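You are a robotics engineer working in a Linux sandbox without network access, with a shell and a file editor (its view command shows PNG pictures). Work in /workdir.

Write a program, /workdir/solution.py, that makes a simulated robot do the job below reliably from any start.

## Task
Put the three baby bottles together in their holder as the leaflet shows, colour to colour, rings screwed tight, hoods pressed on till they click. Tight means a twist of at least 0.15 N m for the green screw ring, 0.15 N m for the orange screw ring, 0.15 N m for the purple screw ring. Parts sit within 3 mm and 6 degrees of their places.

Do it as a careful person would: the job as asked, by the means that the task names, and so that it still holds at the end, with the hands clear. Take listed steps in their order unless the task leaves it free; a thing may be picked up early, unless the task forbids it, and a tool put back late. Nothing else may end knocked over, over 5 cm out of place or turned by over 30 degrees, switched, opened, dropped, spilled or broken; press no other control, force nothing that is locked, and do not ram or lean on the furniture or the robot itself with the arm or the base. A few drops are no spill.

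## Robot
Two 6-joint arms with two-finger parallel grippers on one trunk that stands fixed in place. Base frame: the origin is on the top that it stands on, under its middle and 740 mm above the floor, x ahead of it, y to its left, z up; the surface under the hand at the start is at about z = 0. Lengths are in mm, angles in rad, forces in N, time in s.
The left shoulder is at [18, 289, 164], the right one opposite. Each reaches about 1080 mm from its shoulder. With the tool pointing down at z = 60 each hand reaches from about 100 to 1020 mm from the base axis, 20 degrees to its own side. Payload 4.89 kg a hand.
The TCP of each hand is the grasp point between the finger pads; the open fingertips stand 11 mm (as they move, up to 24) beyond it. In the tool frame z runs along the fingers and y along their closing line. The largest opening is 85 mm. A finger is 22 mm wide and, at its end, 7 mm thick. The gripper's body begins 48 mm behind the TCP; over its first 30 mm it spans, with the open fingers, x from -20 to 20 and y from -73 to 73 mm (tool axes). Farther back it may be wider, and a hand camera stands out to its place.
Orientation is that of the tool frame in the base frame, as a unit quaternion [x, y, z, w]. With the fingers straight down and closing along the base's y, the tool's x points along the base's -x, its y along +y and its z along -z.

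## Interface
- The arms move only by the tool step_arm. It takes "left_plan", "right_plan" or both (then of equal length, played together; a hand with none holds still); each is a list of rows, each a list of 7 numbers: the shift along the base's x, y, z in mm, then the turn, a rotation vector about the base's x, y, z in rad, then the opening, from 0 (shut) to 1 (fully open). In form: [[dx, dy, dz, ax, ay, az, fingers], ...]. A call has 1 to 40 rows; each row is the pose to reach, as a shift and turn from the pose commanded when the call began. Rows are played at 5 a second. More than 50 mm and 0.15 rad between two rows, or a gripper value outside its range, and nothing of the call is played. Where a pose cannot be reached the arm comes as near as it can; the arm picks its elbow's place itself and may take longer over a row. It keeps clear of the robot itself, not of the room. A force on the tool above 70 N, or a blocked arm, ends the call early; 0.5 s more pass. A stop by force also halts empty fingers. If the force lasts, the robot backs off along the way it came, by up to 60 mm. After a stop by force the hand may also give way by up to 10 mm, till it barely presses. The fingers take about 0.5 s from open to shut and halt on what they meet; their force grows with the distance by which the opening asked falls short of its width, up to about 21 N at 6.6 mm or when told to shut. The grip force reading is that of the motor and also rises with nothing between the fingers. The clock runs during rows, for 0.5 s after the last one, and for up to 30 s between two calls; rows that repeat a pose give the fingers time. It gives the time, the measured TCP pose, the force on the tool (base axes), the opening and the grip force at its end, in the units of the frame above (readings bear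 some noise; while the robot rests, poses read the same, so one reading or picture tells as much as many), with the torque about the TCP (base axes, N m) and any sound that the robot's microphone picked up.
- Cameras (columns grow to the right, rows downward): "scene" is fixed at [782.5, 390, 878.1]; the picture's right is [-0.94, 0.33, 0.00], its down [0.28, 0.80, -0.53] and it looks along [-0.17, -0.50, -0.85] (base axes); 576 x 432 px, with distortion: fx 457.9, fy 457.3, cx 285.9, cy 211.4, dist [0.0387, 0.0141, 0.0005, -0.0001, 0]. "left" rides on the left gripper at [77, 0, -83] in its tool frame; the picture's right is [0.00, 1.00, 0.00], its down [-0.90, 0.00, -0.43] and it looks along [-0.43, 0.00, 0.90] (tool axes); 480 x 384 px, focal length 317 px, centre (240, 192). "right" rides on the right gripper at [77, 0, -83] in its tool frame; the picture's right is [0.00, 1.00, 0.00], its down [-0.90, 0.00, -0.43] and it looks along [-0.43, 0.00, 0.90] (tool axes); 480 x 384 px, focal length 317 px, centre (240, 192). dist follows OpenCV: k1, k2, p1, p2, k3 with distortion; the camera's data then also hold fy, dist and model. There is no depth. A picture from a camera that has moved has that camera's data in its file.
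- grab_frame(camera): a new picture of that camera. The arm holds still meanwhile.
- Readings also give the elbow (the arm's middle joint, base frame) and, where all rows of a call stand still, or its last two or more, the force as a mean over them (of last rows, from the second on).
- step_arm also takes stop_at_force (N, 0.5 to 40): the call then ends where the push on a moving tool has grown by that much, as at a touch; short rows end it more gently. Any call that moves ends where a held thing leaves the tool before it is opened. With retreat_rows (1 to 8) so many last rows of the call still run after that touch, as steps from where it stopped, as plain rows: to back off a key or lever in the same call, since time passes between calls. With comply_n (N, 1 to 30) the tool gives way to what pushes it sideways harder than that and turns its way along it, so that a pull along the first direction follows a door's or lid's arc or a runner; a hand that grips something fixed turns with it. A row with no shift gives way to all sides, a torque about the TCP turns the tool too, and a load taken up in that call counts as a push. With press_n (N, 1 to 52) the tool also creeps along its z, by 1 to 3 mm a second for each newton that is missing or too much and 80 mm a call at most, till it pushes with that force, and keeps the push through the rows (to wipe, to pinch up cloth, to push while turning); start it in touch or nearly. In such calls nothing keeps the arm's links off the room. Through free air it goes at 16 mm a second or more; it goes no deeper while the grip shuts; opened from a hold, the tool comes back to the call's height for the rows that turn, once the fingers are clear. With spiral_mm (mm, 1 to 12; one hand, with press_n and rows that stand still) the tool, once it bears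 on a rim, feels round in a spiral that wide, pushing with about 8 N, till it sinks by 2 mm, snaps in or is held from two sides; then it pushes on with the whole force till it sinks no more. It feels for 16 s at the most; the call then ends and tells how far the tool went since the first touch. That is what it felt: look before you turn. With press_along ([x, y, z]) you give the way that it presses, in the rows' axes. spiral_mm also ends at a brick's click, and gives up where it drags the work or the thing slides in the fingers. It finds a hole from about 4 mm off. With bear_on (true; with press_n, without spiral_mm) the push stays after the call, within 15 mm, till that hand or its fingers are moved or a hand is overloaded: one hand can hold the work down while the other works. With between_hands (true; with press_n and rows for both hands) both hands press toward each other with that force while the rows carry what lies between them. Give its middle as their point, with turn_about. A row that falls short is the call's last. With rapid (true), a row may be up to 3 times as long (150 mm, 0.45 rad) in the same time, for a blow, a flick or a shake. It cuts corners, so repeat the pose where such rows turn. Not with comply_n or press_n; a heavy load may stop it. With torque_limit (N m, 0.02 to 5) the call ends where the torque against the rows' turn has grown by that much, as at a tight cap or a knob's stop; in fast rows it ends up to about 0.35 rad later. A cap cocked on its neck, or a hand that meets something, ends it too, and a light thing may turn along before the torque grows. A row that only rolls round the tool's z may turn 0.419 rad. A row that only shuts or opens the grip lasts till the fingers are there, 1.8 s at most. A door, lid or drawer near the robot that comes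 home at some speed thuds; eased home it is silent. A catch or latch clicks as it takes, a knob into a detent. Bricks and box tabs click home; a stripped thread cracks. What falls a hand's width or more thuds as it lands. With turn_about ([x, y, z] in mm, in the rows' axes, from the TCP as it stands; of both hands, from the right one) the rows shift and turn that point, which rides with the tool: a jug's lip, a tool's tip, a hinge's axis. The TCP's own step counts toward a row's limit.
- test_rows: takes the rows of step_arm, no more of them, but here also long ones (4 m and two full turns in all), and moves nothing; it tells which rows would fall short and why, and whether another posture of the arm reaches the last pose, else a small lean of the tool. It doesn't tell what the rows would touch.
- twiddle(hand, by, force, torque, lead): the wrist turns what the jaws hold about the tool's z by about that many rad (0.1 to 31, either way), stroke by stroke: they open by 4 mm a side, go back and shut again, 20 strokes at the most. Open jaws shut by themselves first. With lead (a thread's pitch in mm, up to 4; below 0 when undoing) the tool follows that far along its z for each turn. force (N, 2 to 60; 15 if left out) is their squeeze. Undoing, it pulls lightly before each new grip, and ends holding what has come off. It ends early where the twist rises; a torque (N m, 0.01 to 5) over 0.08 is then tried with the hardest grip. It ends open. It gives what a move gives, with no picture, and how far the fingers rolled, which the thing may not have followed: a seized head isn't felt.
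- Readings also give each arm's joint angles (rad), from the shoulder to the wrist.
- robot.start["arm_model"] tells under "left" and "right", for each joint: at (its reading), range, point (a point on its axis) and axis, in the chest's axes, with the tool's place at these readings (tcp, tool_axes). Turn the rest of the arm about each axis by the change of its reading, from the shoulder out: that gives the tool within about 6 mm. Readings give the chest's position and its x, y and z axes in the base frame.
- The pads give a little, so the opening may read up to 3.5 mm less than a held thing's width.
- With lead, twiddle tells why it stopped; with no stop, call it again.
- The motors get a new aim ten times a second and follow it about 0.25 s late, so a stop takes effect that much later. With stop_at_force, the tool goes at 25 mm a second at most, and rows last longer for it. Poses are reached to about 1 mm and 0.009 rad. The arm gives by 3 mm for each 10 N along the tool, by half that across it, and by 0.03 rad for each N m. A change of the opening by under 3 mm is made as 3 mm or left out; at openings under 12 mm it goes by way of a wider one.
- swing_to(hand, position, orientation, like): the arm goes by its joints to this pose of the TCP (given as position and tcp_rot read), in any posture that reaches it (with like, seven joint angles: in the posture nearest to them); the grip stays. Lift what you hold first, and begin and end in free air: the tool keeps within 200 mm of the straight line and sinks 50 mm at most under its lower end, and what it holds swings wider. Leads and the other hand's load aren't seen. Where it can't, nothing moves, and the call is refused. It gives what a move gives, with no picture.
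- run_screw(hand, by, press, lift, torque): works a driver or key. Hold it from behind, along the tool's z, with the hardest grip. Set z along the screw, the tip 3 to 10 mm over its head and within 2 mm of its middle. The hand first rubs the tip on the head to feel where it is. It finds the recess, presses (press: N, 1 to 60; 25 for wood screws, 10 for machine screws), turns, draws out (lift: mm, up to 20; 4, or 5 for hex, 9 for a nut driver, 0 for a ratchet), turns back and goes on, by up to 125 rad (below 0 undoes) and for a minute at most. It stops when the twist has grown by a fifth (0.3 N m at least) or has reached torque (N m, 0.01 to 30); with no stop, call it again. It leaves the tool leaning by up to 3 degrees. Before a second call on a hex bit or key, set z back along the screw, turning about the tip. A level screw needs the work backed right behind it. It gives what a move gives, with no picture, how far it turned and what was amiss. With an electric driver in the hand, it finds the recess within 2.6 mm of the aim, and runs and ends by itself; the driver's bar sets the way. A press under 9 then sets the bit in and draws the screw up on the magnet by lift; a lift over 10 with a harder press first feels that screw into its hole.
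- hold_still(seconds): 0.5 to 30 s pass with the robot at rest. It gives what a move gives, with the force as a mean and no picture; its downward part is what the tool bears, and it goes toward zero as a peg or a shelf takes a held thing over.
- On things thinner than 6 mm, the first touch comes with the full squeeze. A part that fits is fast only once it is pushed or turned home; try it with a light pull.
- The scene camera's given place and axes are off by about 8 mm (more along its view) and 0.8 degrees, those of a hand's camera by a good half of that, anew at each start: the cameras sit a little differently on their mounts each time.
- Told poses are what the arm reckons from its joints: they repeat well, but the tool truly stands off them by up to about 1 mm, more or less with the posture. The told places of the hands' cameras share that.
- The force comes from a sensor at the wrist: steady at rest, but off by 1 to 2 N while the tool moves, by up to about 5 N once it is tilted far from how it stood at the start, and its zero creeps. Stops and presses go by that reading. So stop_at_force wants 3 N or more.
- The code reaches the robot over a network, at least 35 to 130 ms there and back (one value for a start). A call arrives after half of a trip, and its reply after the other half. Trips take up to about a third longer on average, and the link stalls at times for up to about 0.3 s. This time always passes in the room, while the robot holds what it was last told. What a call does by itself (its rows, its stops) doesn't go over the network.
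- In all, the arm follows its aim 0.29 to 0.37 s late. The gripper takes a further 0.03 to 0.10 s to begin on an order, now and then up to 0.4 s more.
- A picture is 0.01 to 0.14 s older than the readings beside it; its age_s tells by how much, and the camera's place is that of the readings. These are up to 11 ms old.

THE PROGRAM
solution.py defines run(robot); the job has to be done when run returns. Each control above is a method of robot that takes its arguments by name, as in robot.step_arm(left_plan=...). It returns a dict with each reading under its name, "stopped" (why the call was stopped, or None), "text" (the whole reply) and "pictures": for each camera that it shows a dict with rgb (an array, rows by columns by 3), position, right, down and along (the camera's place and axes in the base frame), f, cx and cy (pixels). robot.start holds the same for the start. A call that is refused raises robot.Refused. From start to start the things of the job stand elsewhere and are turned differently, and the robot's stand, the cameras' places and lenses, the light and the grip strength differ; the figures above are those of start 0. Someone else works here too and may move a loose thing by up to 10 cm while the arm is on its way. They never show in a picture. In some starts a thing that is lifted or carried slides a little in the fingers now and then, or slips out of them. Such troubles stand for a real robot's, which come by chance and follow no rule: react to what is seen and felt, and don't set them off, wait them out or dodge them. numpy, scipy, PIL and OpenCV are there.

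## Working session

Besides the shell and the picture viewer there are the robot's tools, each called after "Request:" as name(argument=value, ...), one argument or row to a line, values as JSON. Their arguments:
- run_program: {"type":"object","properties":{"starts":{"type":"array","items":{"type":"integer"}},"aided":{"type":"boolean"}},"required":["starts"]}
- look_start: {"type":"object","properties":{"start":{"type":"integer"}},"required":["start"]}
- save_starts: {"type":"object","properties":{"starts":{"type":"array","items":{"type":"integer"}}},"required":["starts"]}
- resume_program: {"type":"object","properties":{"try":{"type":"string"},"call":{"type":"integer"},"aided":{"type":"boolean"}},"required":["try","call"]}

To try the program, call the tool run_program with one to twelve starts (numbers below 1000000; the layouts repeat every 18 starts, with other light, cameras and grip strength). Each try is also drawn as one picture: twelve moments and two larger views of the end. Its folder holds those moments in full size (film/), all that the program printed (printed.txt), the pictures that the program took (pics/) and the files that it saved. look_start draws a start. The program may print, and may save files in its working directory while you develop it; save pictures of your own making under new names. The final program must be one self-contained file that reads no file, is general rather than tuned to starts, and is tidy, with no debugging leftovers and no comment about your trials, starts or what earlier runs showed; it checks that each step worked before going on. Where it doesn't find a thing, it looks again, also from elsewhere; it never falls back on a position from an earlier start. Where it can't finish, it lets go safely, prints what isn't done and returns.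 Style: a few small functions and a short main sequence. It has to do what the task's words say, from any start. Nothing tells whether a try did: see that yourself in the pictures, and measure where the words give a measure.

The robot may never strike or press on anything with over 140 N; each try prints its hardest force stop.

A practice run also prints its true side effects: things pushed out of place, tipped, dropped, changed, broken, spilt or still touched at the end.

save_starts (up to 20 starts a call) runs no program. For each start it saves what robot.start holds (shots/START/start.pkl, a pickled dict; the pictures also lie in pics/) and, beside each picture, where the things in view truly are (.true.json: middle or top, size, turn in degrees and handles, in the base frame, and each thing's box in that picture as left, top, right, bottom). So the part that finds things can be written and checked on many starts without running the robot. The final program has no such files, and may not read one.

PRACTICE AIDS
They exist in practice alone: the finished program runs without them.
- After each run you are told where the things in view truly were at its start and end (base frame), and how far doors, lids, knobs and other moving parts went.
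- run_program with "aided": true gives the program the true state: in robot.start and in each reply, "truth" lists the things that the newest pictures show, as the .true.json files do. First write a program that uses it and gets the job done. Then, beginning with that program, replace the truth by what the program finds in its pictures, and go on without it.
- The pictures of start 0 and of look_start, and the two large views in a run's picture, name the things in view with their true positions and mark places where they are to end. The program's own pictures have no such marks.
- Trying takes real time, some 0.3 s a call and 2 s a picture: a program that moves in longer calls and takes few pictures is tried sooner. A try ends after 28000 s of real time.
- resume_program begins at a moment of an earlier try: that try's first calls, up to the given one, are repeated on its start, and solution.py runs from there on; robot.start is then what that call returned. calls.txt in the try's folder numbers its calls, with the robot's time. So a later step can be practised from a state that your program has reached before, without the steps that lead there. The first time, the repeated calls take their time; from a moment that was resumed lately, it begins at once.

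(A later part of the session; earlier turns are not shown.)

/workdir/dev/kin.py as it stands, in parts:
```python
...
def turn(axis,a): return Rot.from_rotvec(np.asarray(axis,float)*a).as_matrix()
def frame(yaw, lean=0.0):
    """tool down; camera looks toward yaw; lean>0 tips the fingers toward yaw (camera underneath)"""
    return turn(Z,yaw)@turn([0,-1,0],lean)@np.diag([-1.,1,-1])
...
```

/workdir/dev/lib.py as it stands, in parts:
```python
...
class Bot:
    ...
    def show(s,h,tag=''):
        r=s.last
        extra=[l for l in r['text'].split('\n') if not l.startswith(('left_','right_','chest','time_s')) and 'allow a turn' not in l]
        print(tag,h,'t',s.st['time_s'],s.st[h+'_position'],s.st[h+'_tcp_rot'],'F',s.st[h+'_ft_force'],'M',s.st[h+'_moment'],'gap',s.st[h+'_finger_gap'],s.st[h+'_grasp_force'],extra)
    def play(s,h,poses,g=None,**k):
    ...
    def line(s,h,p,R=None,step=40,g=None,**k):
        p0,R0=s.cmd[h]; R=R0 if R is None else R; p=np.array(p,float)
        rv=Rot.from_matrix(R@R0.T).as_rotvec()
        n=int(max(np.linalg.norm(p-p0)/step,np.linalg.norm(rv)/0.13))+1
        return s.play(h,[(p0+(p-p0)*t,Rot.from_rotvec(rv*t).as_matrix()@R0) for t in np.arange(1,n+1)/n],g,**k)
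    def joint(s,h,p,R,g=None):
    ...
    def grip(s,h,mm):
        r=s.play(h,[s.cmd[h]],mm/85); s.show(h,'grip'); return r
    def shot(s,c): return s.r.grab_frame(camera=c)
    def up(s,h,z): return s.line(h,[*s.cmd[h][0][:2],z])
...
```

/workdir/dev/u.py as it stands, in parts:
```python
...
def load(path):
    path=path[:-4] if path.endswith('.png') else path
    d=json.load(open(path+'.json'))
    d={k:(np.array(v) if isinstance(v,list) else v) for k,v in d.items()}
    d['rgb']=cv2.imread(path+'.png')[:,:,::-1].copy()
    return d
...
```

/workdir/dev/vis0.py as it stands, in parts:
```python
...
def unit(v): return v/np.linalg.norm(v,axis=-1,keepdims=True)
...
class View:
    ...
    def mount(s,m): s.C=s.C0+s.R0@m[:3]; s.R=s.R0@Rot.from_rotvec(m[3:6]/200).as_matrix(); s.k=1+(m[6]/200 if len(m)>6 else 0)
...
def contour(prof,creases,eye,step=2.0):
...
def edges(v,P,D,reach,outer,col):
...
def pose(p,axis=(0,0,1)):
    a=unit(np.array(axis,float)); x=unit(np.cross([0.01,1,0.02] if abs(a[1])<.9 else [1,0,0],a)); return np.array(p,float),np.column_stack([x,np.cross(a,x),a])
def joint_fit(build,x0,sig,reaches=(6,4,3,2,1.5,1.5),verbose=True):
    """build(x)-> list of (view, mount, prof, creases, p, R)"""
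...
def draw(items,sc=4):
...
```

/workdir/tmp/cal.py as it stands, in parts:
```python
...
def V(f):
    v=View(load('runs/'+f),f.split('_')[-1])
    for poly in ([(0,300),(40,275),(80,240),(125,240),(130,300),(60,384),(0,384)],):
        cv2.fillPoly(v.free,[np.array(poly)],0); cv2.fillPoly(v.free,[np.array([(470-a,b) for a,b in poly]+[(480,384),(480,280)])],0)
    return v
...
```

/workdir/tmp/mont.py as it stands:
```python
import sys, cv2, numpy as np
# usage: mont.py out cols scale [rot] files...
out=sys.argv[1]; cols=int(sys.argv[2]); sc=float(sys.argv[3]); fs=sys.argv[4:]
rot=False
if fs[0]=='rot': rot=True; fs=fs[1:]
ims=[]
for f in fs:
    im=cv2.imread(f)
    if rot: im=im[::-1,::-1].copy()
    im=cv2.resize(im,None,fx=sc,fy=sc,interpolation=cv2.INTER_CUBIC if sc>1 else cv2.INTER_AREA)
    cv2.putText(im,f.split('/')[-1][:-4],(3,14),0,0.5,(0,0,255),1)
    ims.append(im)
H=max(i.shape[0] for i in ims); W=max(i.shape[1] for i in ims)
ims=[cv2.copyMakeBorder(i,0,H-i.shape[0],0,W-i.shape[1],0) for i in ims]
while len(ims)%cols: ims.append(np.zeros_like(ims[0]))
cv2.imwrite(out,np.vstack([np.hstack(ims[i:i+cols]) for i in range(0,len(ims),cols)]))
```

```bash
cd /workdir; ls runs/006_start1/pics/*.png | xargs -n1 basename | tr '\n' ' '; cat > tmp/cal2.py <<'E'
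import sys; sys.path.insert(0,'/workdir/dev'); sys.path.insert(0,'/workdir/tmp')
from cal import *
import glob
fs=sorted(f[5:-4] for f in glob.glob('runs/006_start1/pics/*.png') if '000_' not in f)
L=[f for f in fs if 'left' in f][:8]; Rr=[f for f in fs if 'right' in f][:8]
for k in (0,1):
    vs=[V(f) for f in L[k::2]+Rr[k::2]]
    def build(x):
        M={'left':x[:7],'right':x[7:14]}; cx,cy,yaw,d,ro,ri,rc,zb,zc=x[14:]
        prof=[(0,zb-1),(ro,zb-1),(ro,zb),(ro,38),(ri,38),(ri,zb),(0,zb)]
        a=np.radians(yaw); u=np.array([np.cos(a),np.sin(a),0])
        return [(v,M[v.hand],prof,(2,3,4,5),['green','orange','purple'][k+1],*pose(np.array([cx,cy,0])+k*d*u)) for v in vs for k in (-1,0,1)]
    x0=np.r_[np.zeros(14),502,-112,-110,84,32,28,29.5,12,35]
    sig=np.r_[np.tile([4,4,4,2,2,2,.001],2),3,3,3,5,3,3,3,5,3]
    x=joint_fit(build,x0,sig,(12,9,6,4,3,2,2,1.5,1.5))
    print(x[:7],x[7:14],x[14:]); np.save('tmp/cal1.npy',x[:14])
cv2.imwrite('tmp/a.png',draw(build(x)[::3][:5]+build(x)[1::3][3:]))
E
python3 tmp/cal2.py
```

```text
000_left.png 000_right.png 000_scene.png 003_left.png 006_left.png 008_left.png 010_left.png 014_left.png 016_left.png 019_left.png 021_left.png 025_left.png 028_left.png 032_left.png 037_left.png 041_left.png 044_left.png 049_left.png 054_left.png 059_left.png 064_right.png 067_right.png 069_right.png 071_right.png 075_right.png 077_right.png 080_right.png 082_right.png 086_right.png 089_right.png 093_right.png 098_right.png 102_right.png 105_right.png 12 med 0.565 0.67
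9 med 0.55 0.68
6 med 0.519 0.69
4 med 0.499 0.66
3 med 0.476 0.65
2 med 0.389 0.9
2 med 0.328 0.88
1.5 med 0.253 0.81
1.5 med 0.244 0.79
[ 0.9   3.97  2.43 -1.11 -1.91 -1.09 -0.  ] [ 1.11 -1.61 -5.73 -0.56  1.69 -2.32  0.  ] [ 501.72 -112.3  -109.56   84.05   31.93   27.58   29.5    14.2    35.  ]
12 med 0.538 0.68
9 med 0.514 0.7
6 med 0.515 0.69
4 med 0.496 0.69
3 med 0.482 0.68
2 med 0.443 0.9
2 med 0.438 0.9
1.5 med 0.32 0.87
1.5 med 0.258 0.81
[ 3.05  5.99  3.99 -0.59 -3.77  2.11 -0.  ] [ 2.99  0.89 -3.9   0.21  0.03  0.82 -0.  ] [ 503.17 -112.36 -110.49   83.64   31.81   27.47   29.5    14.01   35.  ]
```

View /workdir/tmp/a.png

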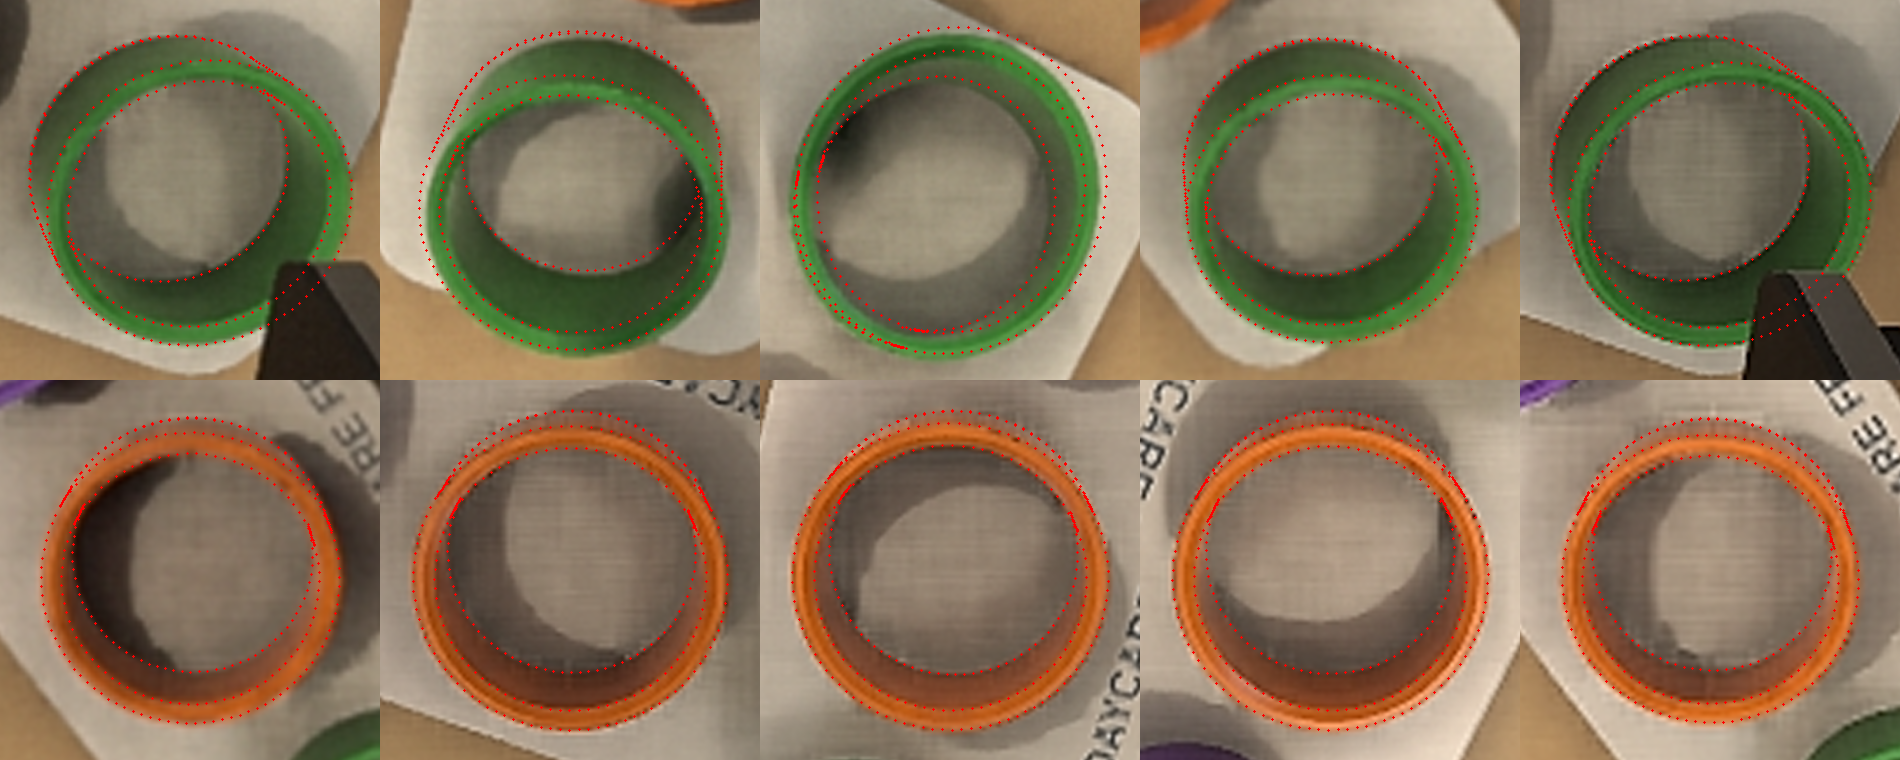

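```bash
cd /workdir; python3 - <<'E'
s=open('tmp/cal2.py').read()
s=s.replace("cx,cy,yaw,d,ro,ri,rc,zb,zc=x[14:]","ro,ri,zb=x[14:17]; C=x[17:].reshape(3,2)").replace("        a=np.radians(yaw); u=np.array([np.cos(a),np.sin(a),0])\n","").replace("np.array([cx,cy,0])+k*d*u","[*C[k+1],0]")
s=s.replace("502,-112,-110,84,32,28,29.5,12,35]","32,27.5,14,530,-33,503,-112,474,-191]").replace("3,3,3,5,3,3,3,5,3]","3,3,3,9,9,9,9,9,9]")
s=s.replace("np.save(","C=x[17:].reshape(3,2)-[499,-111]; a=np.radians(-110); print(C@np.array([[np.cos(a),-np.sin(a)],[np.sin(a),np.cos(a)]])); np.save(")
open('tmp/cal2.py','w').write(s)
E
python3 tmp/cal2.py
```

```text
12 med 0.589 0.66
9 med 0.548 0.68
6 med 0.523 0.69
4 med 0.496 0.66
3 med 0.473 0.68
2 med 0.432 0.9
2 med 0.353 0.89
1.5 med 0.256 0.82
1.5 med 0.243 0.79
[ 0.89  3.95  2.44 -1.12 -1.9  -1.05 -0.  ] [ 1.13 -1.62 -5.71 -0.57  1.67 -2.28  0.  ] [  31.93   27.58   14.19  529.88  -33.1   501.73 -112.31  473.56 -191.48]
[[-83.77   2.37]
 [  0.3    3.01]
 [ 84.32   3.62]]
12 med 0.57 0.66
9 med 0.536 0.69
6 med 0.509 0.69
4 med 0.49 0.66
3 med 0.469 0.66
2 med 0.385 0.9
2 med 0.336 0.89
1.5 med 0.249 0.82
1.5 med 0.237 0.79
[ 0.72  3.95  2.62 -1.13 -1.75 -1.27 -0.  ] [ 1.18 -0.74 -5.46 -0.03  1.65 -2.39  0.  ] [  31.91   27.55   14.17  529.78  -33.05  501.74 -112.23  473.68 -191.35]
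[[-83.78   2.27]
 [  0.22   2.99]
 [ 84.17   3.69]]
```

```bash
cd /workdir; cat > tmp/cal3.py <<'E'
import sys; sys.path.insert(0,'/workdir/dev'); sys.path.insert(0,'/workdir/tmp')
from cal import *
import glob
fs=sorted(f[5:-4] for f in glob.glob('runs/006_start1/pics/*.png') if '000_' not in f)
L=[f for f in fs if 'left' in f][:8]; Rr=[f for f in fs if 'right' in f][:8]
items=[]
for f in L[1::2]+Rr[1::2]:
    v=V(f); ro,ri,zb=31.9,27.55,14
    def build(x):
        prof=[(0,zb-1),(ro,zb-1),(ro,zb),(ro,38),(ri,38),(ri,zb),(0,zb)]
        a=np.radians(x[9]); u=np.array([np.cos(a),np.sin(a),0])
        return [(v,np.zeros(6),prof,(2,3,4,5),['green','orange','purple'][k+1],*pose(x[6:9]+k*84*u)) for k in (-1,0,1)]
    x=joint_fit(build,np.r_[np.zeros(6),502,-112,0,-110],np.full(10,10.),(12,12,9,6,4,3,2,2,1.5,1.5),False)
    print(f,x[6:],v.C0,v.R0.T.ravel(),np.abs(v.R0.T@v.R0-np.eye(3)).max()); items+=build(x)[:1]
cv2.imwrite('tmp/a.png',draw(items))
E
python3 tmp/cal3.py
```

```text
006_start1/pics/006_left [ 495.93 -110.71    1.15 -109.79] [ 440.3 -110.2  270.3] [-0.    1.   -0.    0.97  0.    0.24  0.24 -0.   -0.97] 8.697000000000004e-05
006_start1/pics/010_left [ 499.76 -117.88    1.   -109.81] [ 494.6 -168.1  271. ] [-1.    0.07 -0.    0.07  0.97  0.24  0.02  0.24 -0.97] 0.00012731000000010262
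006_start1/pics/016_left [ 502.74 -106.23    1.53 -109.79] [494.4 -52.4 271. ] [ 1.    0.07 -0.    0.07 -0.97  0.24  0.02 -0.24 -0.97] 0.00015432999999998032
006_start1/pics/021_left [ 495.35 -113.84    0.8  -109.73] [ 434.2 -153.8  348.1] [-0.56  0.83 -0.    0.8   0.55  0.24  0.2   0.14 -0.97] 7.449000000003814e-05
006_start1/pics/067_right [ 503.82 -115.46   -5.1  -110.27] [ 440.6 -111.9  269.9] [-0.    1.   -0.    0.97  0.    0.25  0.25 -0.   -0.97] 0.0001378999999999131
006_start1/pics/071_right [ 506.35 -111.97   -4.93 -110.27] [ 494.7 -169.   270.5] [-1.    0.07 -0.    0.07  0.97  0.24  0.02  0.24 -0.97] 4.594000000000313e-05
006_start1/pics/077_right [ 500.31 -113.09   -4.83 -110.24] [495.9 -53.6 270.1] [ 1.    0.07 -0.    0.07 -0.97  0.24  0.02 -0.24 -0.97] 0.0001817900000000705
006_start1/pics/082_right [ 505.54 -114.48   -4.97 -110.24] [ 435.8 -155.3  348. ] [-0.57  0.82  0.    0.8   0.55  0.24  0.2   0.14 -0.97] 0.00011411999999999534
```

```bash
cd /workdir; cat > tmp/cal4.py <<'E'
import sys; sys.path.insert(0,'/workdir/dev'); sys.path.insert(0,'/workdir/tmp')
from cal import *
import glob
fs=sorted(f[5:-4] for f in glob.glob('runs/006_start1/pics/*.png') if '000_' not in f)
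L=[f for f in fs if 'left' in f][:8]; Rr=[f for f in fs if 'right' in f][:8]
out=[]
for F in (L[1::2],Rr[1::2]):
    vs=[V(f) for f in F]; ro,ri,zb=31.9,27.55,14
    def build(x):
        prof=[(0,zb-1),(ro,zb-1),(ro,zb),(ro,38),(ri,38),(ri,zb),(0,zb)]
        a=np.radians(x[8]); u=np.array([np.cos(a),np.sin(a),0])
        return [(v,x[:6],prof,(2,3,4,5),['green','orange','purple'][k+1],*pose([x[6],x[7],0]+k*84*u)) for v in vs for k in (-1,0,1)]
    x=joint_fit(build,np.r_[np.zeros(6),502,-112,-110],np.r_[4,4,4,2,2,2,9,9,9.],(12,12,9,6,4,3,2,2,1.5,1.5),False)
    print(x); out.append(x[:6])
    for v,m,prof,cr,col,p,R in build(x):
        v.mount(m); idx,t,phi,P,T,gen=contour(prof,cr,(v.C-p)@R)
        e,n,w=edges(v,P@R.T+p,T@R.T,4,gen,col); r=((e-v.px(P@R.T+p))*n).sum(1); ok=w>.5
        print(col,np.linalg.lstsq(np.c_[n,r*0+1][ok],r[ok],rcond=None)[0],end=' ' if col!='purple' else '\n')
np.save('tmp/cal1.npy',np.array(out))
E
python3 tmp/cal4.py
```

```text
[   0.82    3.96    2.62   -1.08   -1.89    1.22  501.65 -112.24 -110.22]
green [-0.16 -0.1  -0.17] orange [ 0.22  0.51 -0.23] purple [-0.16  0.12 -0.01]
green [ 0.05 -0.03 -0.13] orange [ 0.08  0.59 -0.29] purple [ 0.07  0.06 -0.02]
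green [ 0.26 -0.1  -0.06] orange [-0.01  0.77 -0.39] purple [-0.17 -0.41  0.41]
green [ 0.06  0.12 -0.05] orange [ 0.09  0.75 -0.27] purple [-0.14  0.12 -0.17]
[   3.06    0.84   -4.95    0.14   -0.01   -0.32  503.28 -112.34 -110.17]
green [-0.16 -0.14 -0.07] orange [-0.02  0.82 -0.28] purple [-0.08  0.04  0.05]
green [-0.08  0.05  0.11] orange [-0.13  0.91 -0.41] purple [-0.02  0.15 -0.05]
green [ 0.14 -0.02  0.03] orange [-0.14  0.69 -0.25] purple [0.12 0.04 0.09]
green [-0.    0.15 -0.02] orange [-0.09  0.96 -0.36] purple [-0.28  0.22 -0.16]
```

```bash
cd /workdir; cat > tmp/prof.py <<'E'
import sys; sys.path.insert(0,'/workdir/dev'); sys.path.insert(0,'/workdir/tmp')
from cal import *
M=dict(zip(('left','right'),np.load('tmp/cal1.npy')))
def fit(name,prof0,cr,cols,groups,fixed=()):
    # groups: (views, p0, axis0, free-tilt, colour)
    prof0=np.array(prof0,float); n=prof0.size
    x0=list(prof0.ravel()); sig=[(.001 if (prof0.ravel()[i]==0 or i in fixed) else .7) for i in range(n)]
    G=[]
    for fs,p0,a0,free,col in groups:
        vs=[V(f) for f in fs]; G.append((vs,np.array(a0,float),col,len(x0)))
        if free==1:
            for v in vs: v.free[:]=v.free.max(); v.free[235:]=0
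        x0+=list(p0)+[0,0]; sig+=[3,3,3 if free else .3]+[3 if free else .001]*2
    def build(x):
        pr=x[:n].reshape(-1,2); out=[]
        for vs,a0,col,i in G:
            R=pose([0,0,0],a0)[1]; a=a0+R[:,0]*x[i+3]/50+R[:,1]*x[i+4]/50
            out+=[(v,M[v.hand],pr,cr,col,*pose(x[i:i+3],a)) for v in vs]
        return out
    x=joint_fit(build,x0,np.array(sig),(5,4,3,3,2,2,1.5,1.5),False)
    print(name,[tuple(r) for r in x[:n].reshape(-1,2).round(1).tolist()]); print(x[n:].reshape(-1,5))
    return build(x)
A='006_start1/pics/'; B='005_start1/pics/'; Z=(0,0,1)
it=[]
it+=fit('ring',[(18.5,15),(18.5,0),(24.3,0),(24.3,16),(20,16),(20,22),(13,22),(13,19),(18.5,19)],(1,2,3,4,5,6,7),0,[([A+'025_left',A+'041_left',A+'044_left'],(539,110,0),Z,0,'green'),([A+'025_left',A+'044_left'],(539,170,0),Z,0,'orange'),([B+'096_right',B+'098_right',B+'100_right'],(600,-60,312),Z,1,'purple')])
it+=fit('hood',[(20,20),(20,0),(21.5,0),(21.5,14),(20.5,24),(19,33),(16,41),(12,46),(0,46)],(1,2,7),0,[([A+'025_left',A+'041_left',A+'044_left'],(494,230,0),Z,0,'green'),([B+'122_right',B+'124_right',B+'126_right'],(600,-60,288),Z,1,'purple')])
cv2.imwrite('tmp/a.png',draw(it))
it=[]
it+=fit('teat',[(0,0),(9,0),(9,2),(13,2),(13,5),(9.7,5),(9.7,16),(8,23),(4,29),(3.6,42),(2,44),(0,44)],(1,2,3,4,5),0,[([A+'086_right',A+'102_right',A+'105_right'],(588.5,-328,0),Z,0,'teat'),([A+'041_left'],(461.5,106,0),Z,0,'teat'),([B+'068_left',B+'070_left',B+'072_left'],(600,-60,284),Z,1,'teat')])
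t=np.radians(79)
it+=fit('vent',[(0,0),(3,0),(4.3,42),(11,57),(13,63),(13,69),(14.7,69),(14.7,74),(11.5,74),(11.5,71),(0,71)],(1,6,7,8),0,[([A+'025_left',A+'028_left',A+'032_left'],(611,101,4),(0.02,np.sin(t),np.cos(t)),2,'blue'),([A+'028_left',A+'032_left'],(673,55,4),(-0.1,np.sin(t),np.cos(t)),2,'blue'),([B+'148_right',B+'150_right',B+'152_right'],(564,-60,317),(np.sin(t),0,np.cos(t)),1,'blue')])
cv2.imwrite('tmp/b.png',draw(it))
E
python3 tmp/prof.py
```

```text
ring [(18.5, 15.0), (20.3, 0.0), (24.5, 0.0), (24.7, 16.0), (21.1, 16.0), (21.4, 21.3), (14.2, 22.2), (14.1, 18.6), (18.5, 19.0)]
[[539.81 109.81   0.18  -0.     0.  ]
 [539.84 170.09   0.3   -0.     0.  ]
 [601.24 -58.94 310.78  -0.09  -0.5 ]]
hood [(20.0, 20.0), (19.3, -0.0), (21.6, -0.0), (21.8, 14.1), (21.3, 24.0), (19.9, 33.3), (17.1, 41.5), (12.7, 46.6), (-0.0, 46.0)]
[[491.88 231.    -0.01   0.     0.  ]
 [600.96 -62.4  285.89   0.05   0.25]]
teat [(0.0, 0.0), (9.2, -0.0), (9.1, 2.2), (12.6, 2.4), (13.2, 5.0), (8.9, 5.3), (9.3, 16.1), (8.2, 23.0), (3.8, 29.0), (3.0, 42.0), (2.0, 44.2), (-0.0, 44.0)]
[[ 586.28 -324.35    0.01   -0.     -0.  ]
 [ 462.62  107.44    0.01    0.     -0.  ]
 [ 598.84  -55.02  282.59    0.14   -3.84]]
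vent [(0.0, 0.0), (4.5, 0.0), (5.0, 43.1), (11.2, 56.5), (15.2, 62.0), (14.5, 68.9), (18.1, 69.5), (18.0, 74.0), (11.8, 74.1), (11.5, 71.0), (0.0, 71.0)]
[[610.18 101.05   5.14   0.36   1.66]
 [678.    56.04   4.86   0.73  -7.62]
 [565.35 -59.96 316.52  -0.54  -0.08]]
```

View /workdir/tmp/a.png

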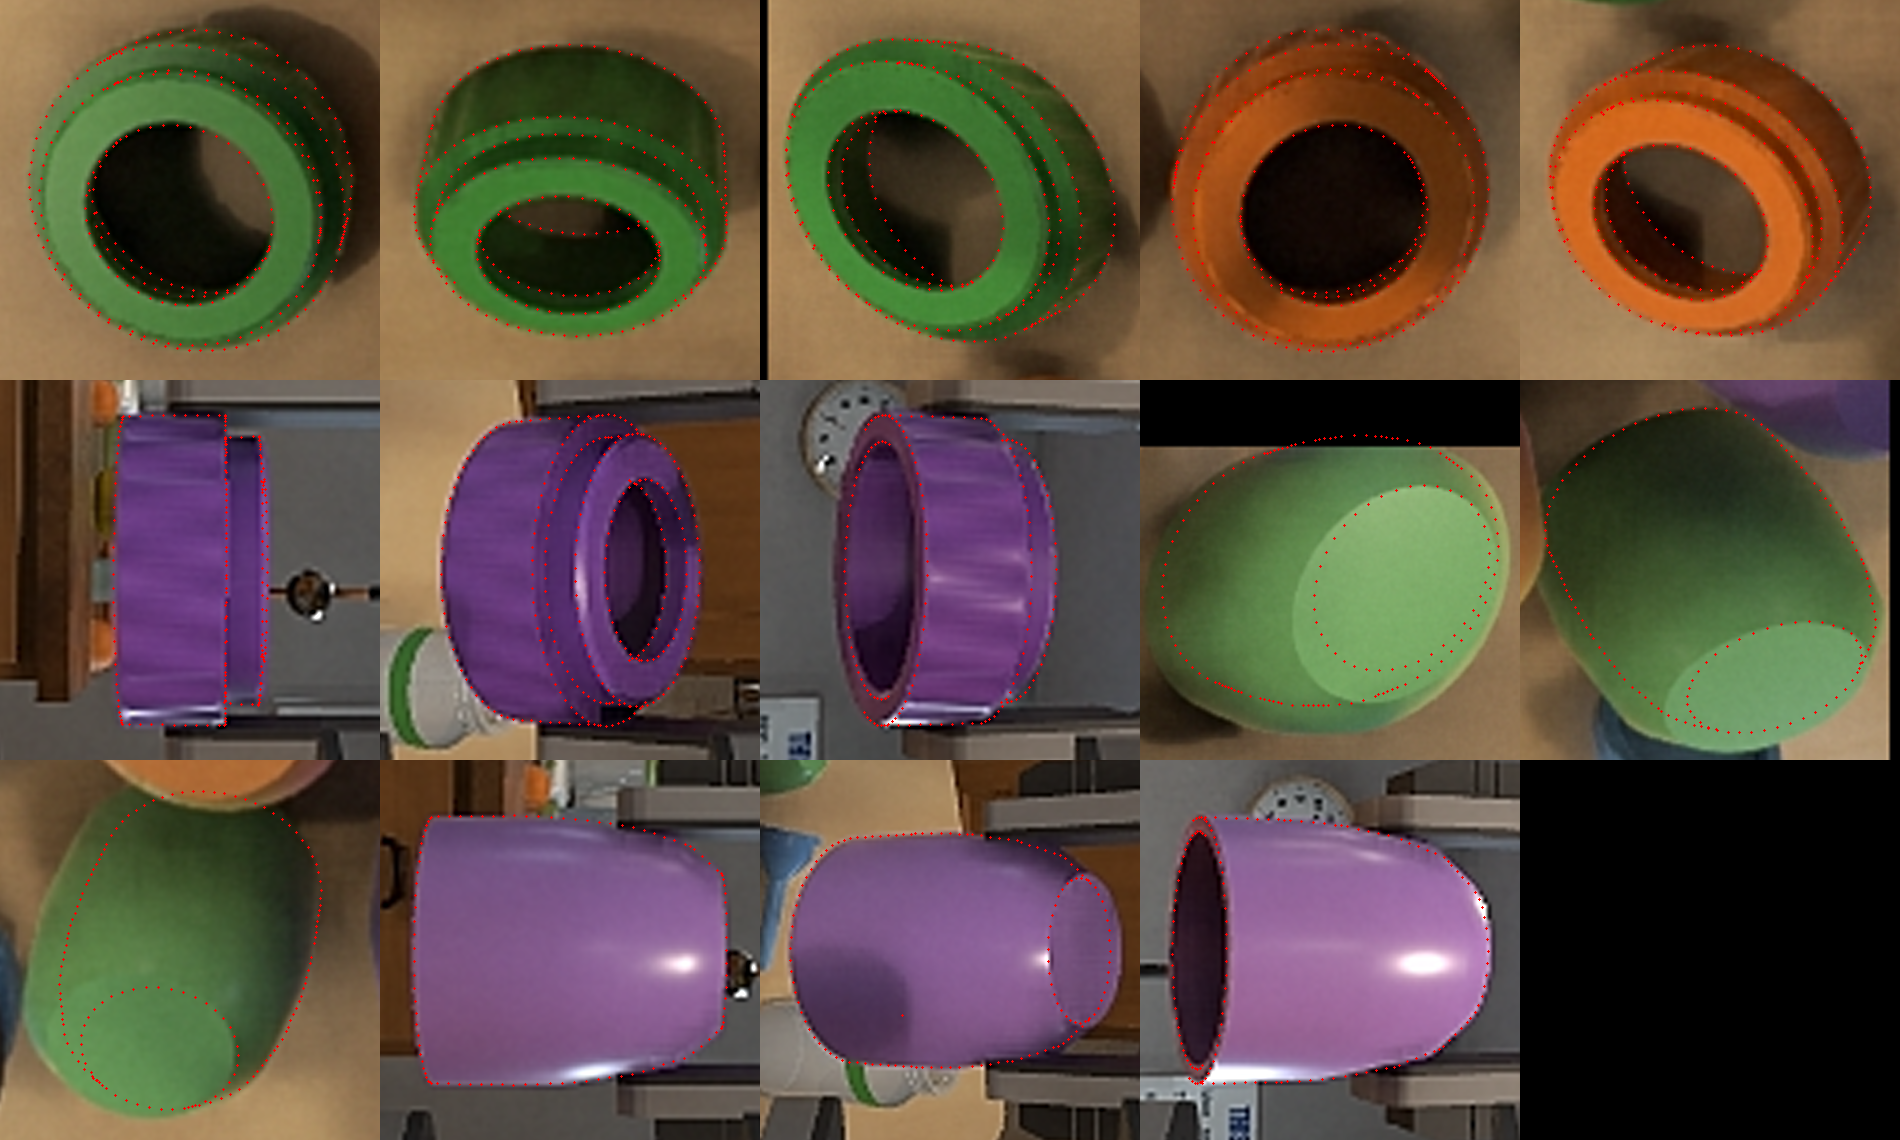

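View /workdir/tmp/b.png

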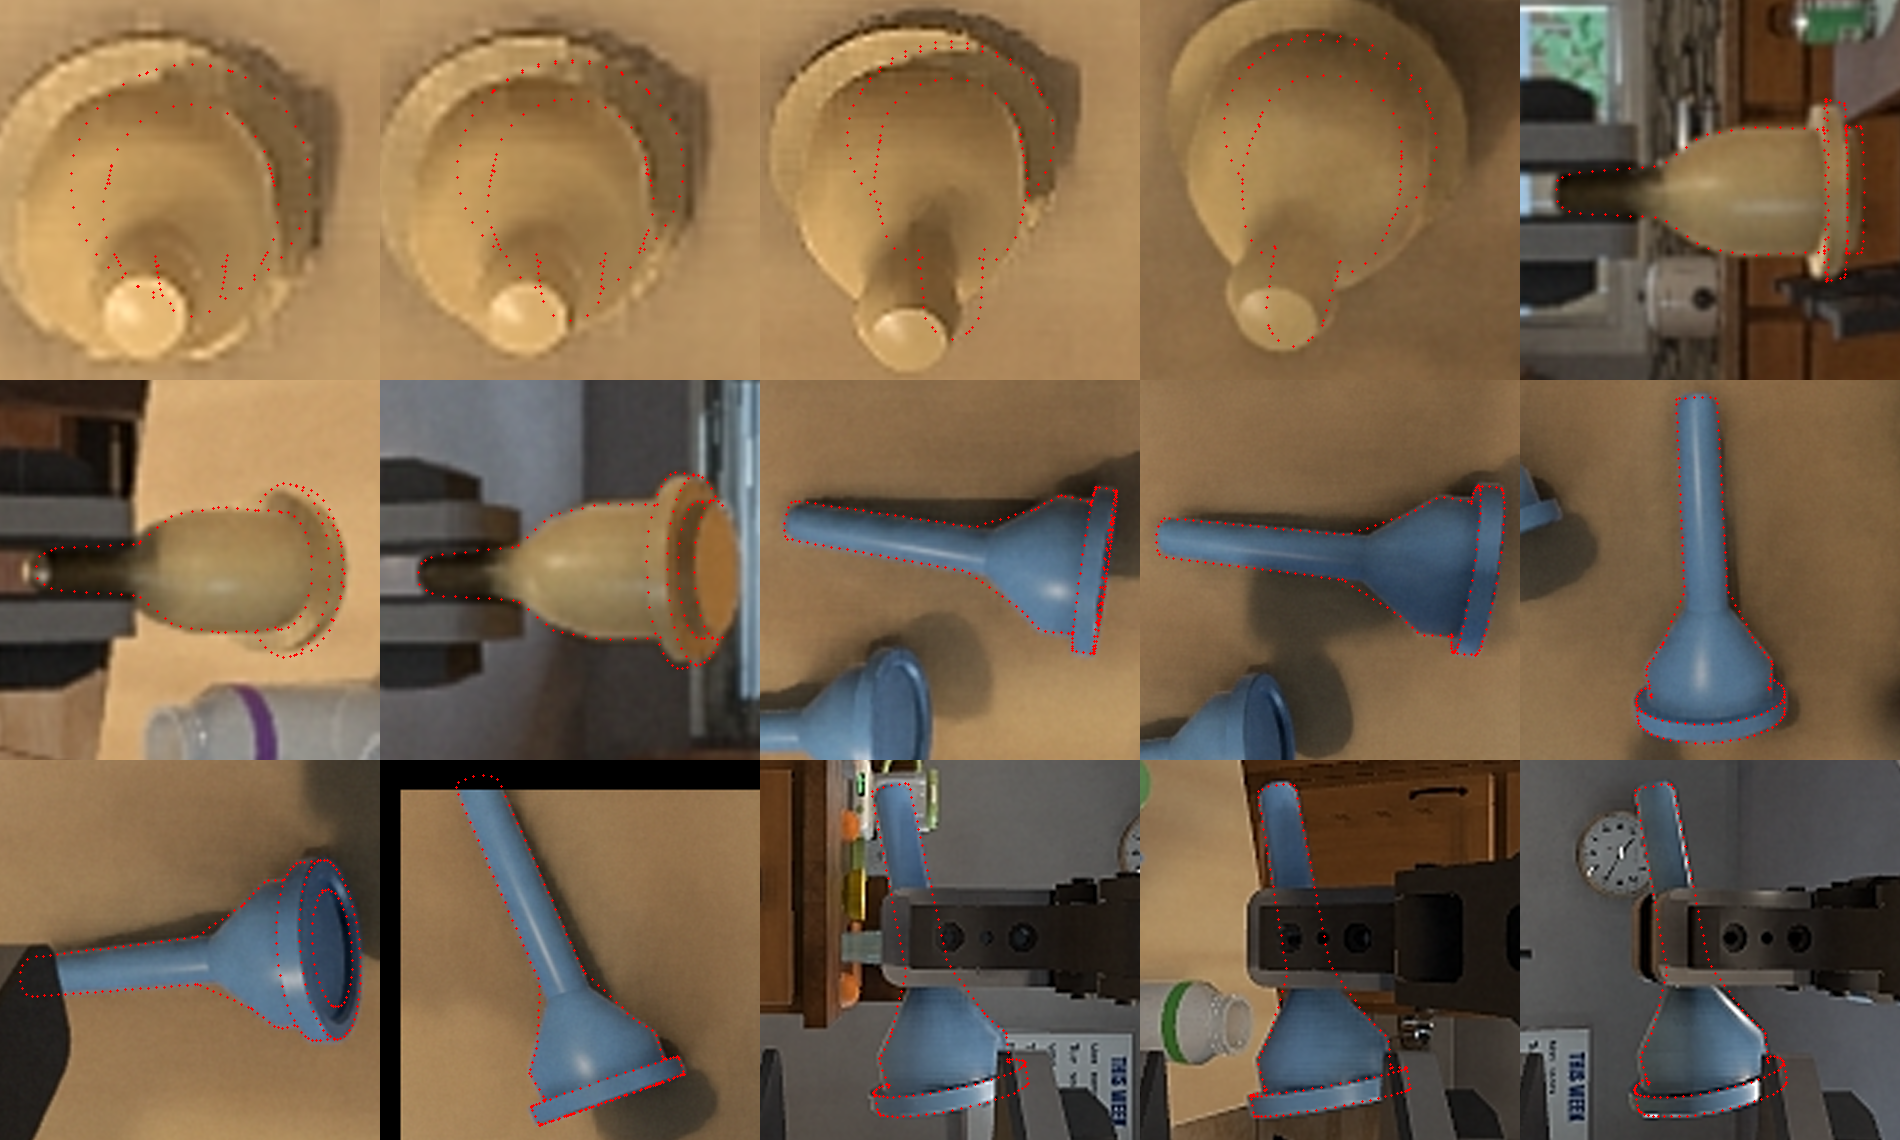

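```bash
cd /workdir; python3 - <<'E'
s=open('tmp/prof.py').read()
s=s[:s.index("it=[]")]
s=s.replace("x0+=list(p0)+[0,0]; sig+=[3,3,3 if free else .3]+[3 if free else .001]*2","x0+=list(p0)+[0,0,SQ if free==1 else 50]; sig+=[2,2,3 if free else .3]+[3 if free else .001]*2+[1 if free==1 and SQ<50 else .001]")
s=s.replace("out+=[(v,M[v.hand],pr,cr,col,*pose(x[i:i+3],a)) for v in vs]","p,R=pose(x[i:i+3],a); out+=[(v,M[v.hand],pr,cr,col,p,np.diag([x[i+5]/50,1,1])@R) for v in vs]").replace("reshape(-1,5)","reshape(-1,6)")
s+='''
SQ=44.4
it=fit('hood',[(22,20),(21.7,0),(24.4,0),(24.4,16),(23.6,26),(22,35),(19,42),(14.5,46),(0,46)],(1,2,7),0,[([A+'025_left',A+'041_left',A+'044_left'],(495,230,0),Z,0,'green'),([A+'041_left',A+'044_left'],(475,170,0),Z,0,'orange'),([B+'122_right',B+'124_right',B+'126_right'],(601,-61,286),Z,1,'purple')])
SQ=35.3
it+=fit('teat',[(0,0),(13,0),(13,2.3),(18.4,2.3),(18.4,5),(13.5,5),(13.5,15),(11.5,23),(5.6,29),(5.2,41),(3.6,44),(0,44)],(1,2,3,4,5,10),0,[([A+'086_right',A+'102_right',A+'105_right'],(588.5,-328,0),Z,0,'teat'),([A+'041_left',A+'044_left'],(461.5,106,0),Z,0,'teat'),([B+'068_left',B+'070_left',B+'072_left'],(598.5,-59,283),Z,1,'teat')])
cv2.imwrite('tmp/a.png',draw(it))
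t=np.radians(79); SQ=50
it=fit('vent',[(0,0),(3.2,0),(4.5,2),(4.8,46),(14.8,62),(14.8,69.5),(18.3,69.5),(18.3,74),(14.5,74),(14,71.5),(0,71.5)],(1,6,7,8),0,[([A+'025_left',A+'028_left',A+'032_left'],(610,101,5),(0.02,np.sin(t),np.cos(t)),2,'blue'),([A+'028_left',A+'032_left'],(678,56,5),(-0.25,np.sin(t),np.cos(t)),2,'blue')])[2:4]
it+=fit('bottle',[(0,0),(24,0),(27,3),(27,70),(27,81),(27,82.5),(18.3,95),(18.3,110),(15.3,110),(15.3,95),(0,95)],(3,4,7,8),0,[([A+'089_right',A+'093_right',A+'102_right','004_start1/pics/030_right','004_start1/pics/024_right'],(665.5,-255,0),Z,0,None),([A+'098_right'],(666.5,-409,0),Z,0,None),([B+'040_left',B+'042_left'],(599,-60,220),Z,1,None)])
cv2.imwrite('tmp/b.png',draw(it))
'''
open('tmp/prof2.py','w').write(s)
E
python3 tmp/prof2.py;  python3 tmp/mont.py tmp/c.png 1 0.75 tmp/a.png tmp/b.png
```

```text
hood [(22.0, 20.0), (21.5, 0.0), (24.6, -0.0), (24.8, 16.1), (23.6, 26.0), (22.1, 35.3), (19.8, 41.3), (15.1, 46.4), (0.0, 46.0)]
[[494.65 230.65   0.16  -0.     0.    50.  ]
 [474.74 170.45  -0.12  -0.     0.    50.  ]
 [600.94 -59.78 286.26   0.04  -0.46  44.52]]
teat [(0.0, 0.0), (12.6, -0.0), (13.4, 2.1), (18.4, 3.7), (18.6, 4.4), (13.9, 5.0), (14.1, 15.6), (11.4, 23.1), (5.4, 29.1), (4.5, 40.9), (4.0, 43.4), (-0.0, 44.0)]
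[[ 589.02 -328.95   -0.01   -0.     -0.     50.  ]
 [ 462.04  105.84   -0.05   -0.      0.     50.  ]
 [ 598.73  -57.2   282.62    0.27   -4.15   34.2 ]]
vent [(0.0, 0.0), (3.4, -0.0), (4.6, 2.0), (5.1, 47.2), (15.2, 61.8), (15.3, 69.1), (18.5, 69.6), (18.5, 74.1), (15.0, 74.2), (13.9, 71.5), (0.0, 71.5)]
[[610.13 100.81   5.24  -0.09   1.72  50.  ]
 [678.16  55.98   4.51   0.62  -0.13  50.  ]]
bottle [(0.0, 0.0), (24.9, -0.0), (27.1, 3.2), (27.2, 70.5), (27.3, 81.4), (27.0, 82.7), (19.4, 95.1), (19.0, 110.8), (15.9, 110.7), (14.3, 95.1), (-0.0, 95.0)]
[[ 665.63 -254.76    0.09   -0.     -0.     50.  ]
 [ 666.55 -409.93   -0.01   -0.      0.     50.  ]
 [ 599.22  -60.59  219.42   -0.      0.02   50.  ]]
```

View /workdir/tmp/c.png

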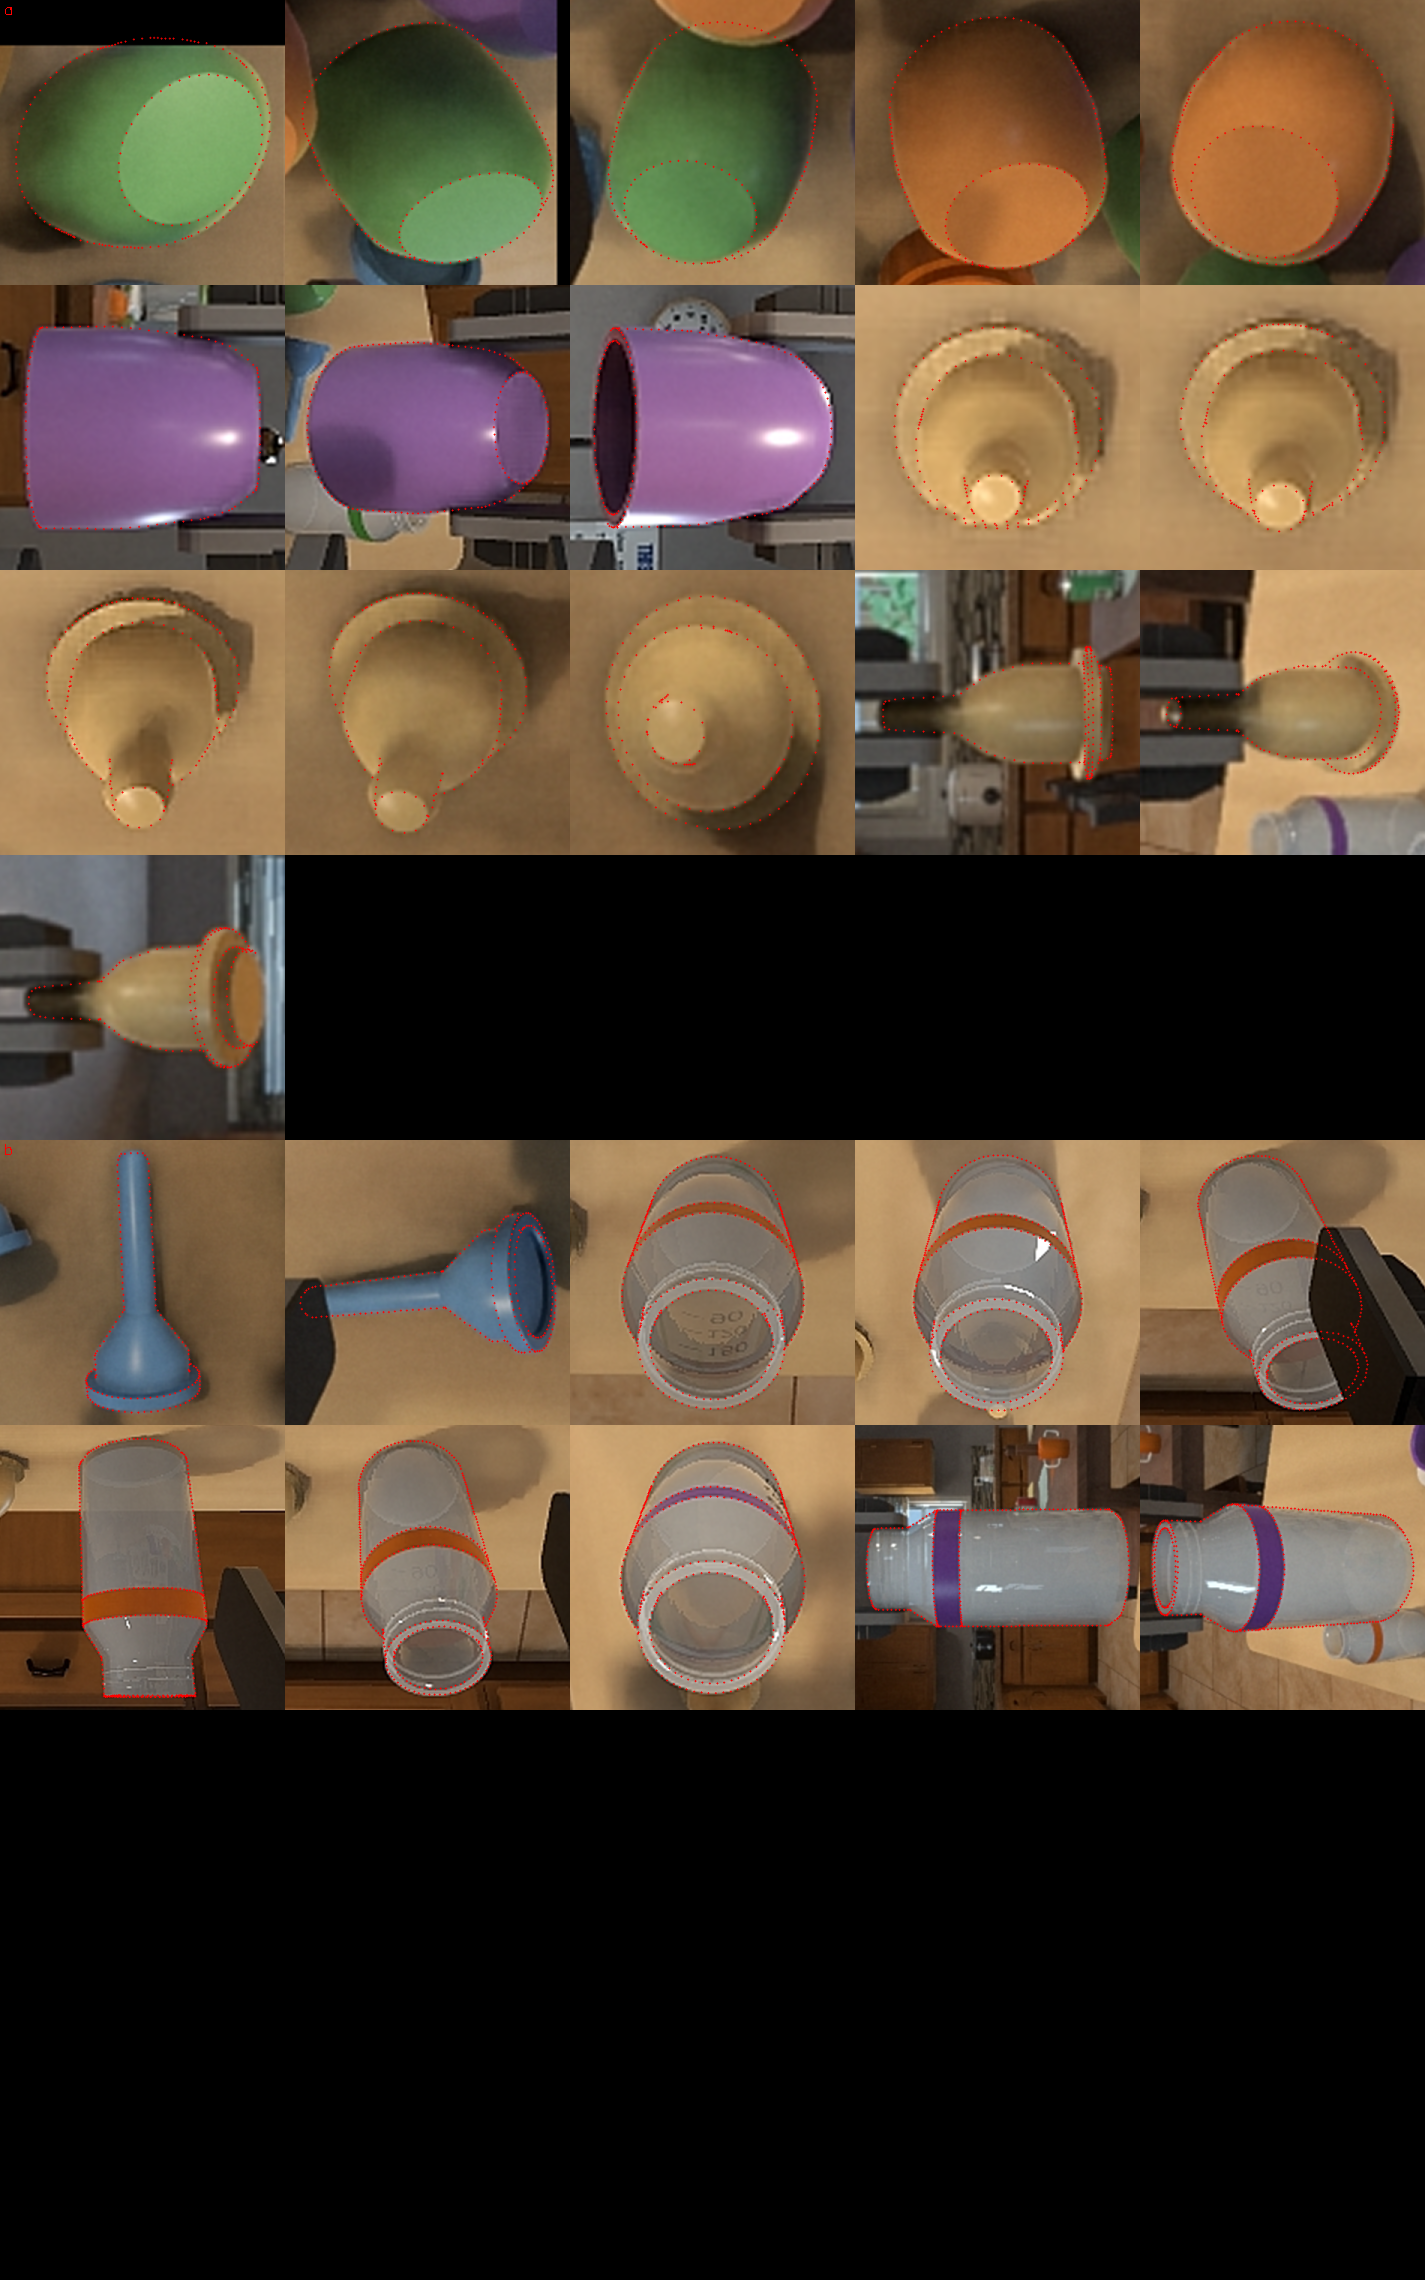

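```bash
cd /workdir; cat >> dev/lib.py <<'E'
def tr(b,*names,near=None):
    for t in b.st['truth']:
        if any(n in t['name'] for n in names) and (near is None or np.hypot(*(np.array(t['centre'][:2])-near[:2]))<40): print('    T',t['name'],t['centre'],t['yaw'],t['tilt'],{k:v for k,v in t.items() if k not in('name','centre','yaw','tilt','size','foot_top_z','box')})
E
cat > solution.py <<'E'
import sys; sys.path.insert(0,'/workdir/dev')
from lib import *
def run(robot):
    b=Bot(robot); h='left'; S=np.array([530.7,-33.4,0]); A=lambda z:S+[0,0,z]
    b.joint('right',[500,-420,380],frame(0))
    def pick(p,R,op,g):
        p=np.array(p,float)
        b.joint(h,[*p[:2],230],R,op/85); b.line(h,p+[0,0,25]); b.line(h,p,step=12); b.grip(h,g); b.up(h,260); b.shot(h)
    def rep(tag): b.show(h,tag); tr(b,'',near=S)
    pick([651,253,120],frame(0),60,0)
    b.joint(h,A(260),frame(0)); b.line(h,A(170)); b.shot(h); b.line(h,A(128),step=5,stop_at_force=6); rep('bottle down'); b.grip(h,60); b.up(h,230); b.shot(h); rep('bottle')
    a=unit(np.array([0.02,.982,.19])); F=np.array([610.1,100.8,5])+71.8*a
    R=frame(-np.pi/2-0.02+np.pi,-np.radians(45)); zt=R[:,2]; print(zt)
    pick(F-15.5*zt,R,55,0)
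    Q=Rot.align_vectors([Z],[a])[0].as_matrix(); R2=Q@R; off=-15.5*R2[:,2]
    b.joint(h,A(260),R2); b.line(h,A(205)+off); b.shot(h); b.line(h,A(150)+off,step=20); b.shot(h); b.line(h,A(126)+off,step=4,stop_at_force=4); rep('vent down'); print('flange z',b.pose(h)[0]-off)
    b.grip(h,55); b.up(h,230); b.joint(h,A(200),frame(0)); b.shot(h); rep('vent')
    pick([462,106,31],frame(0.6),50,22)
    b.joint(h,A(260),frame(0.6)); b.line(h,A(180)); b.shot(h); b.line(h,A(165),step=10); b.line(h,A(153),step=3,stop_at_force=4); rep('teat down'); b.grip(h,45); b.up(h,230); b.shot(h); rep('teat')
    pick([539.8,109.8,23],frame(0.8),62,0)
    b.joint(h,A(260),frame(2.0)); b.line(h,A(205)); b.shot(h); b.line(h,A(160),step=10); b.shot(h); b.line(h,A(130),step=3,stop_at_force=6); rep('ring down'); b.shot('scene')
    print('CALLS END A')
    for k in range(12):
        p,R=b.cmd[h]
        b.play(h,[(p,turn(Z,-0.13*(i+1))@R) for i in range(3)],press_n=6); rep('turn')
E
```

```text
(no output)
```

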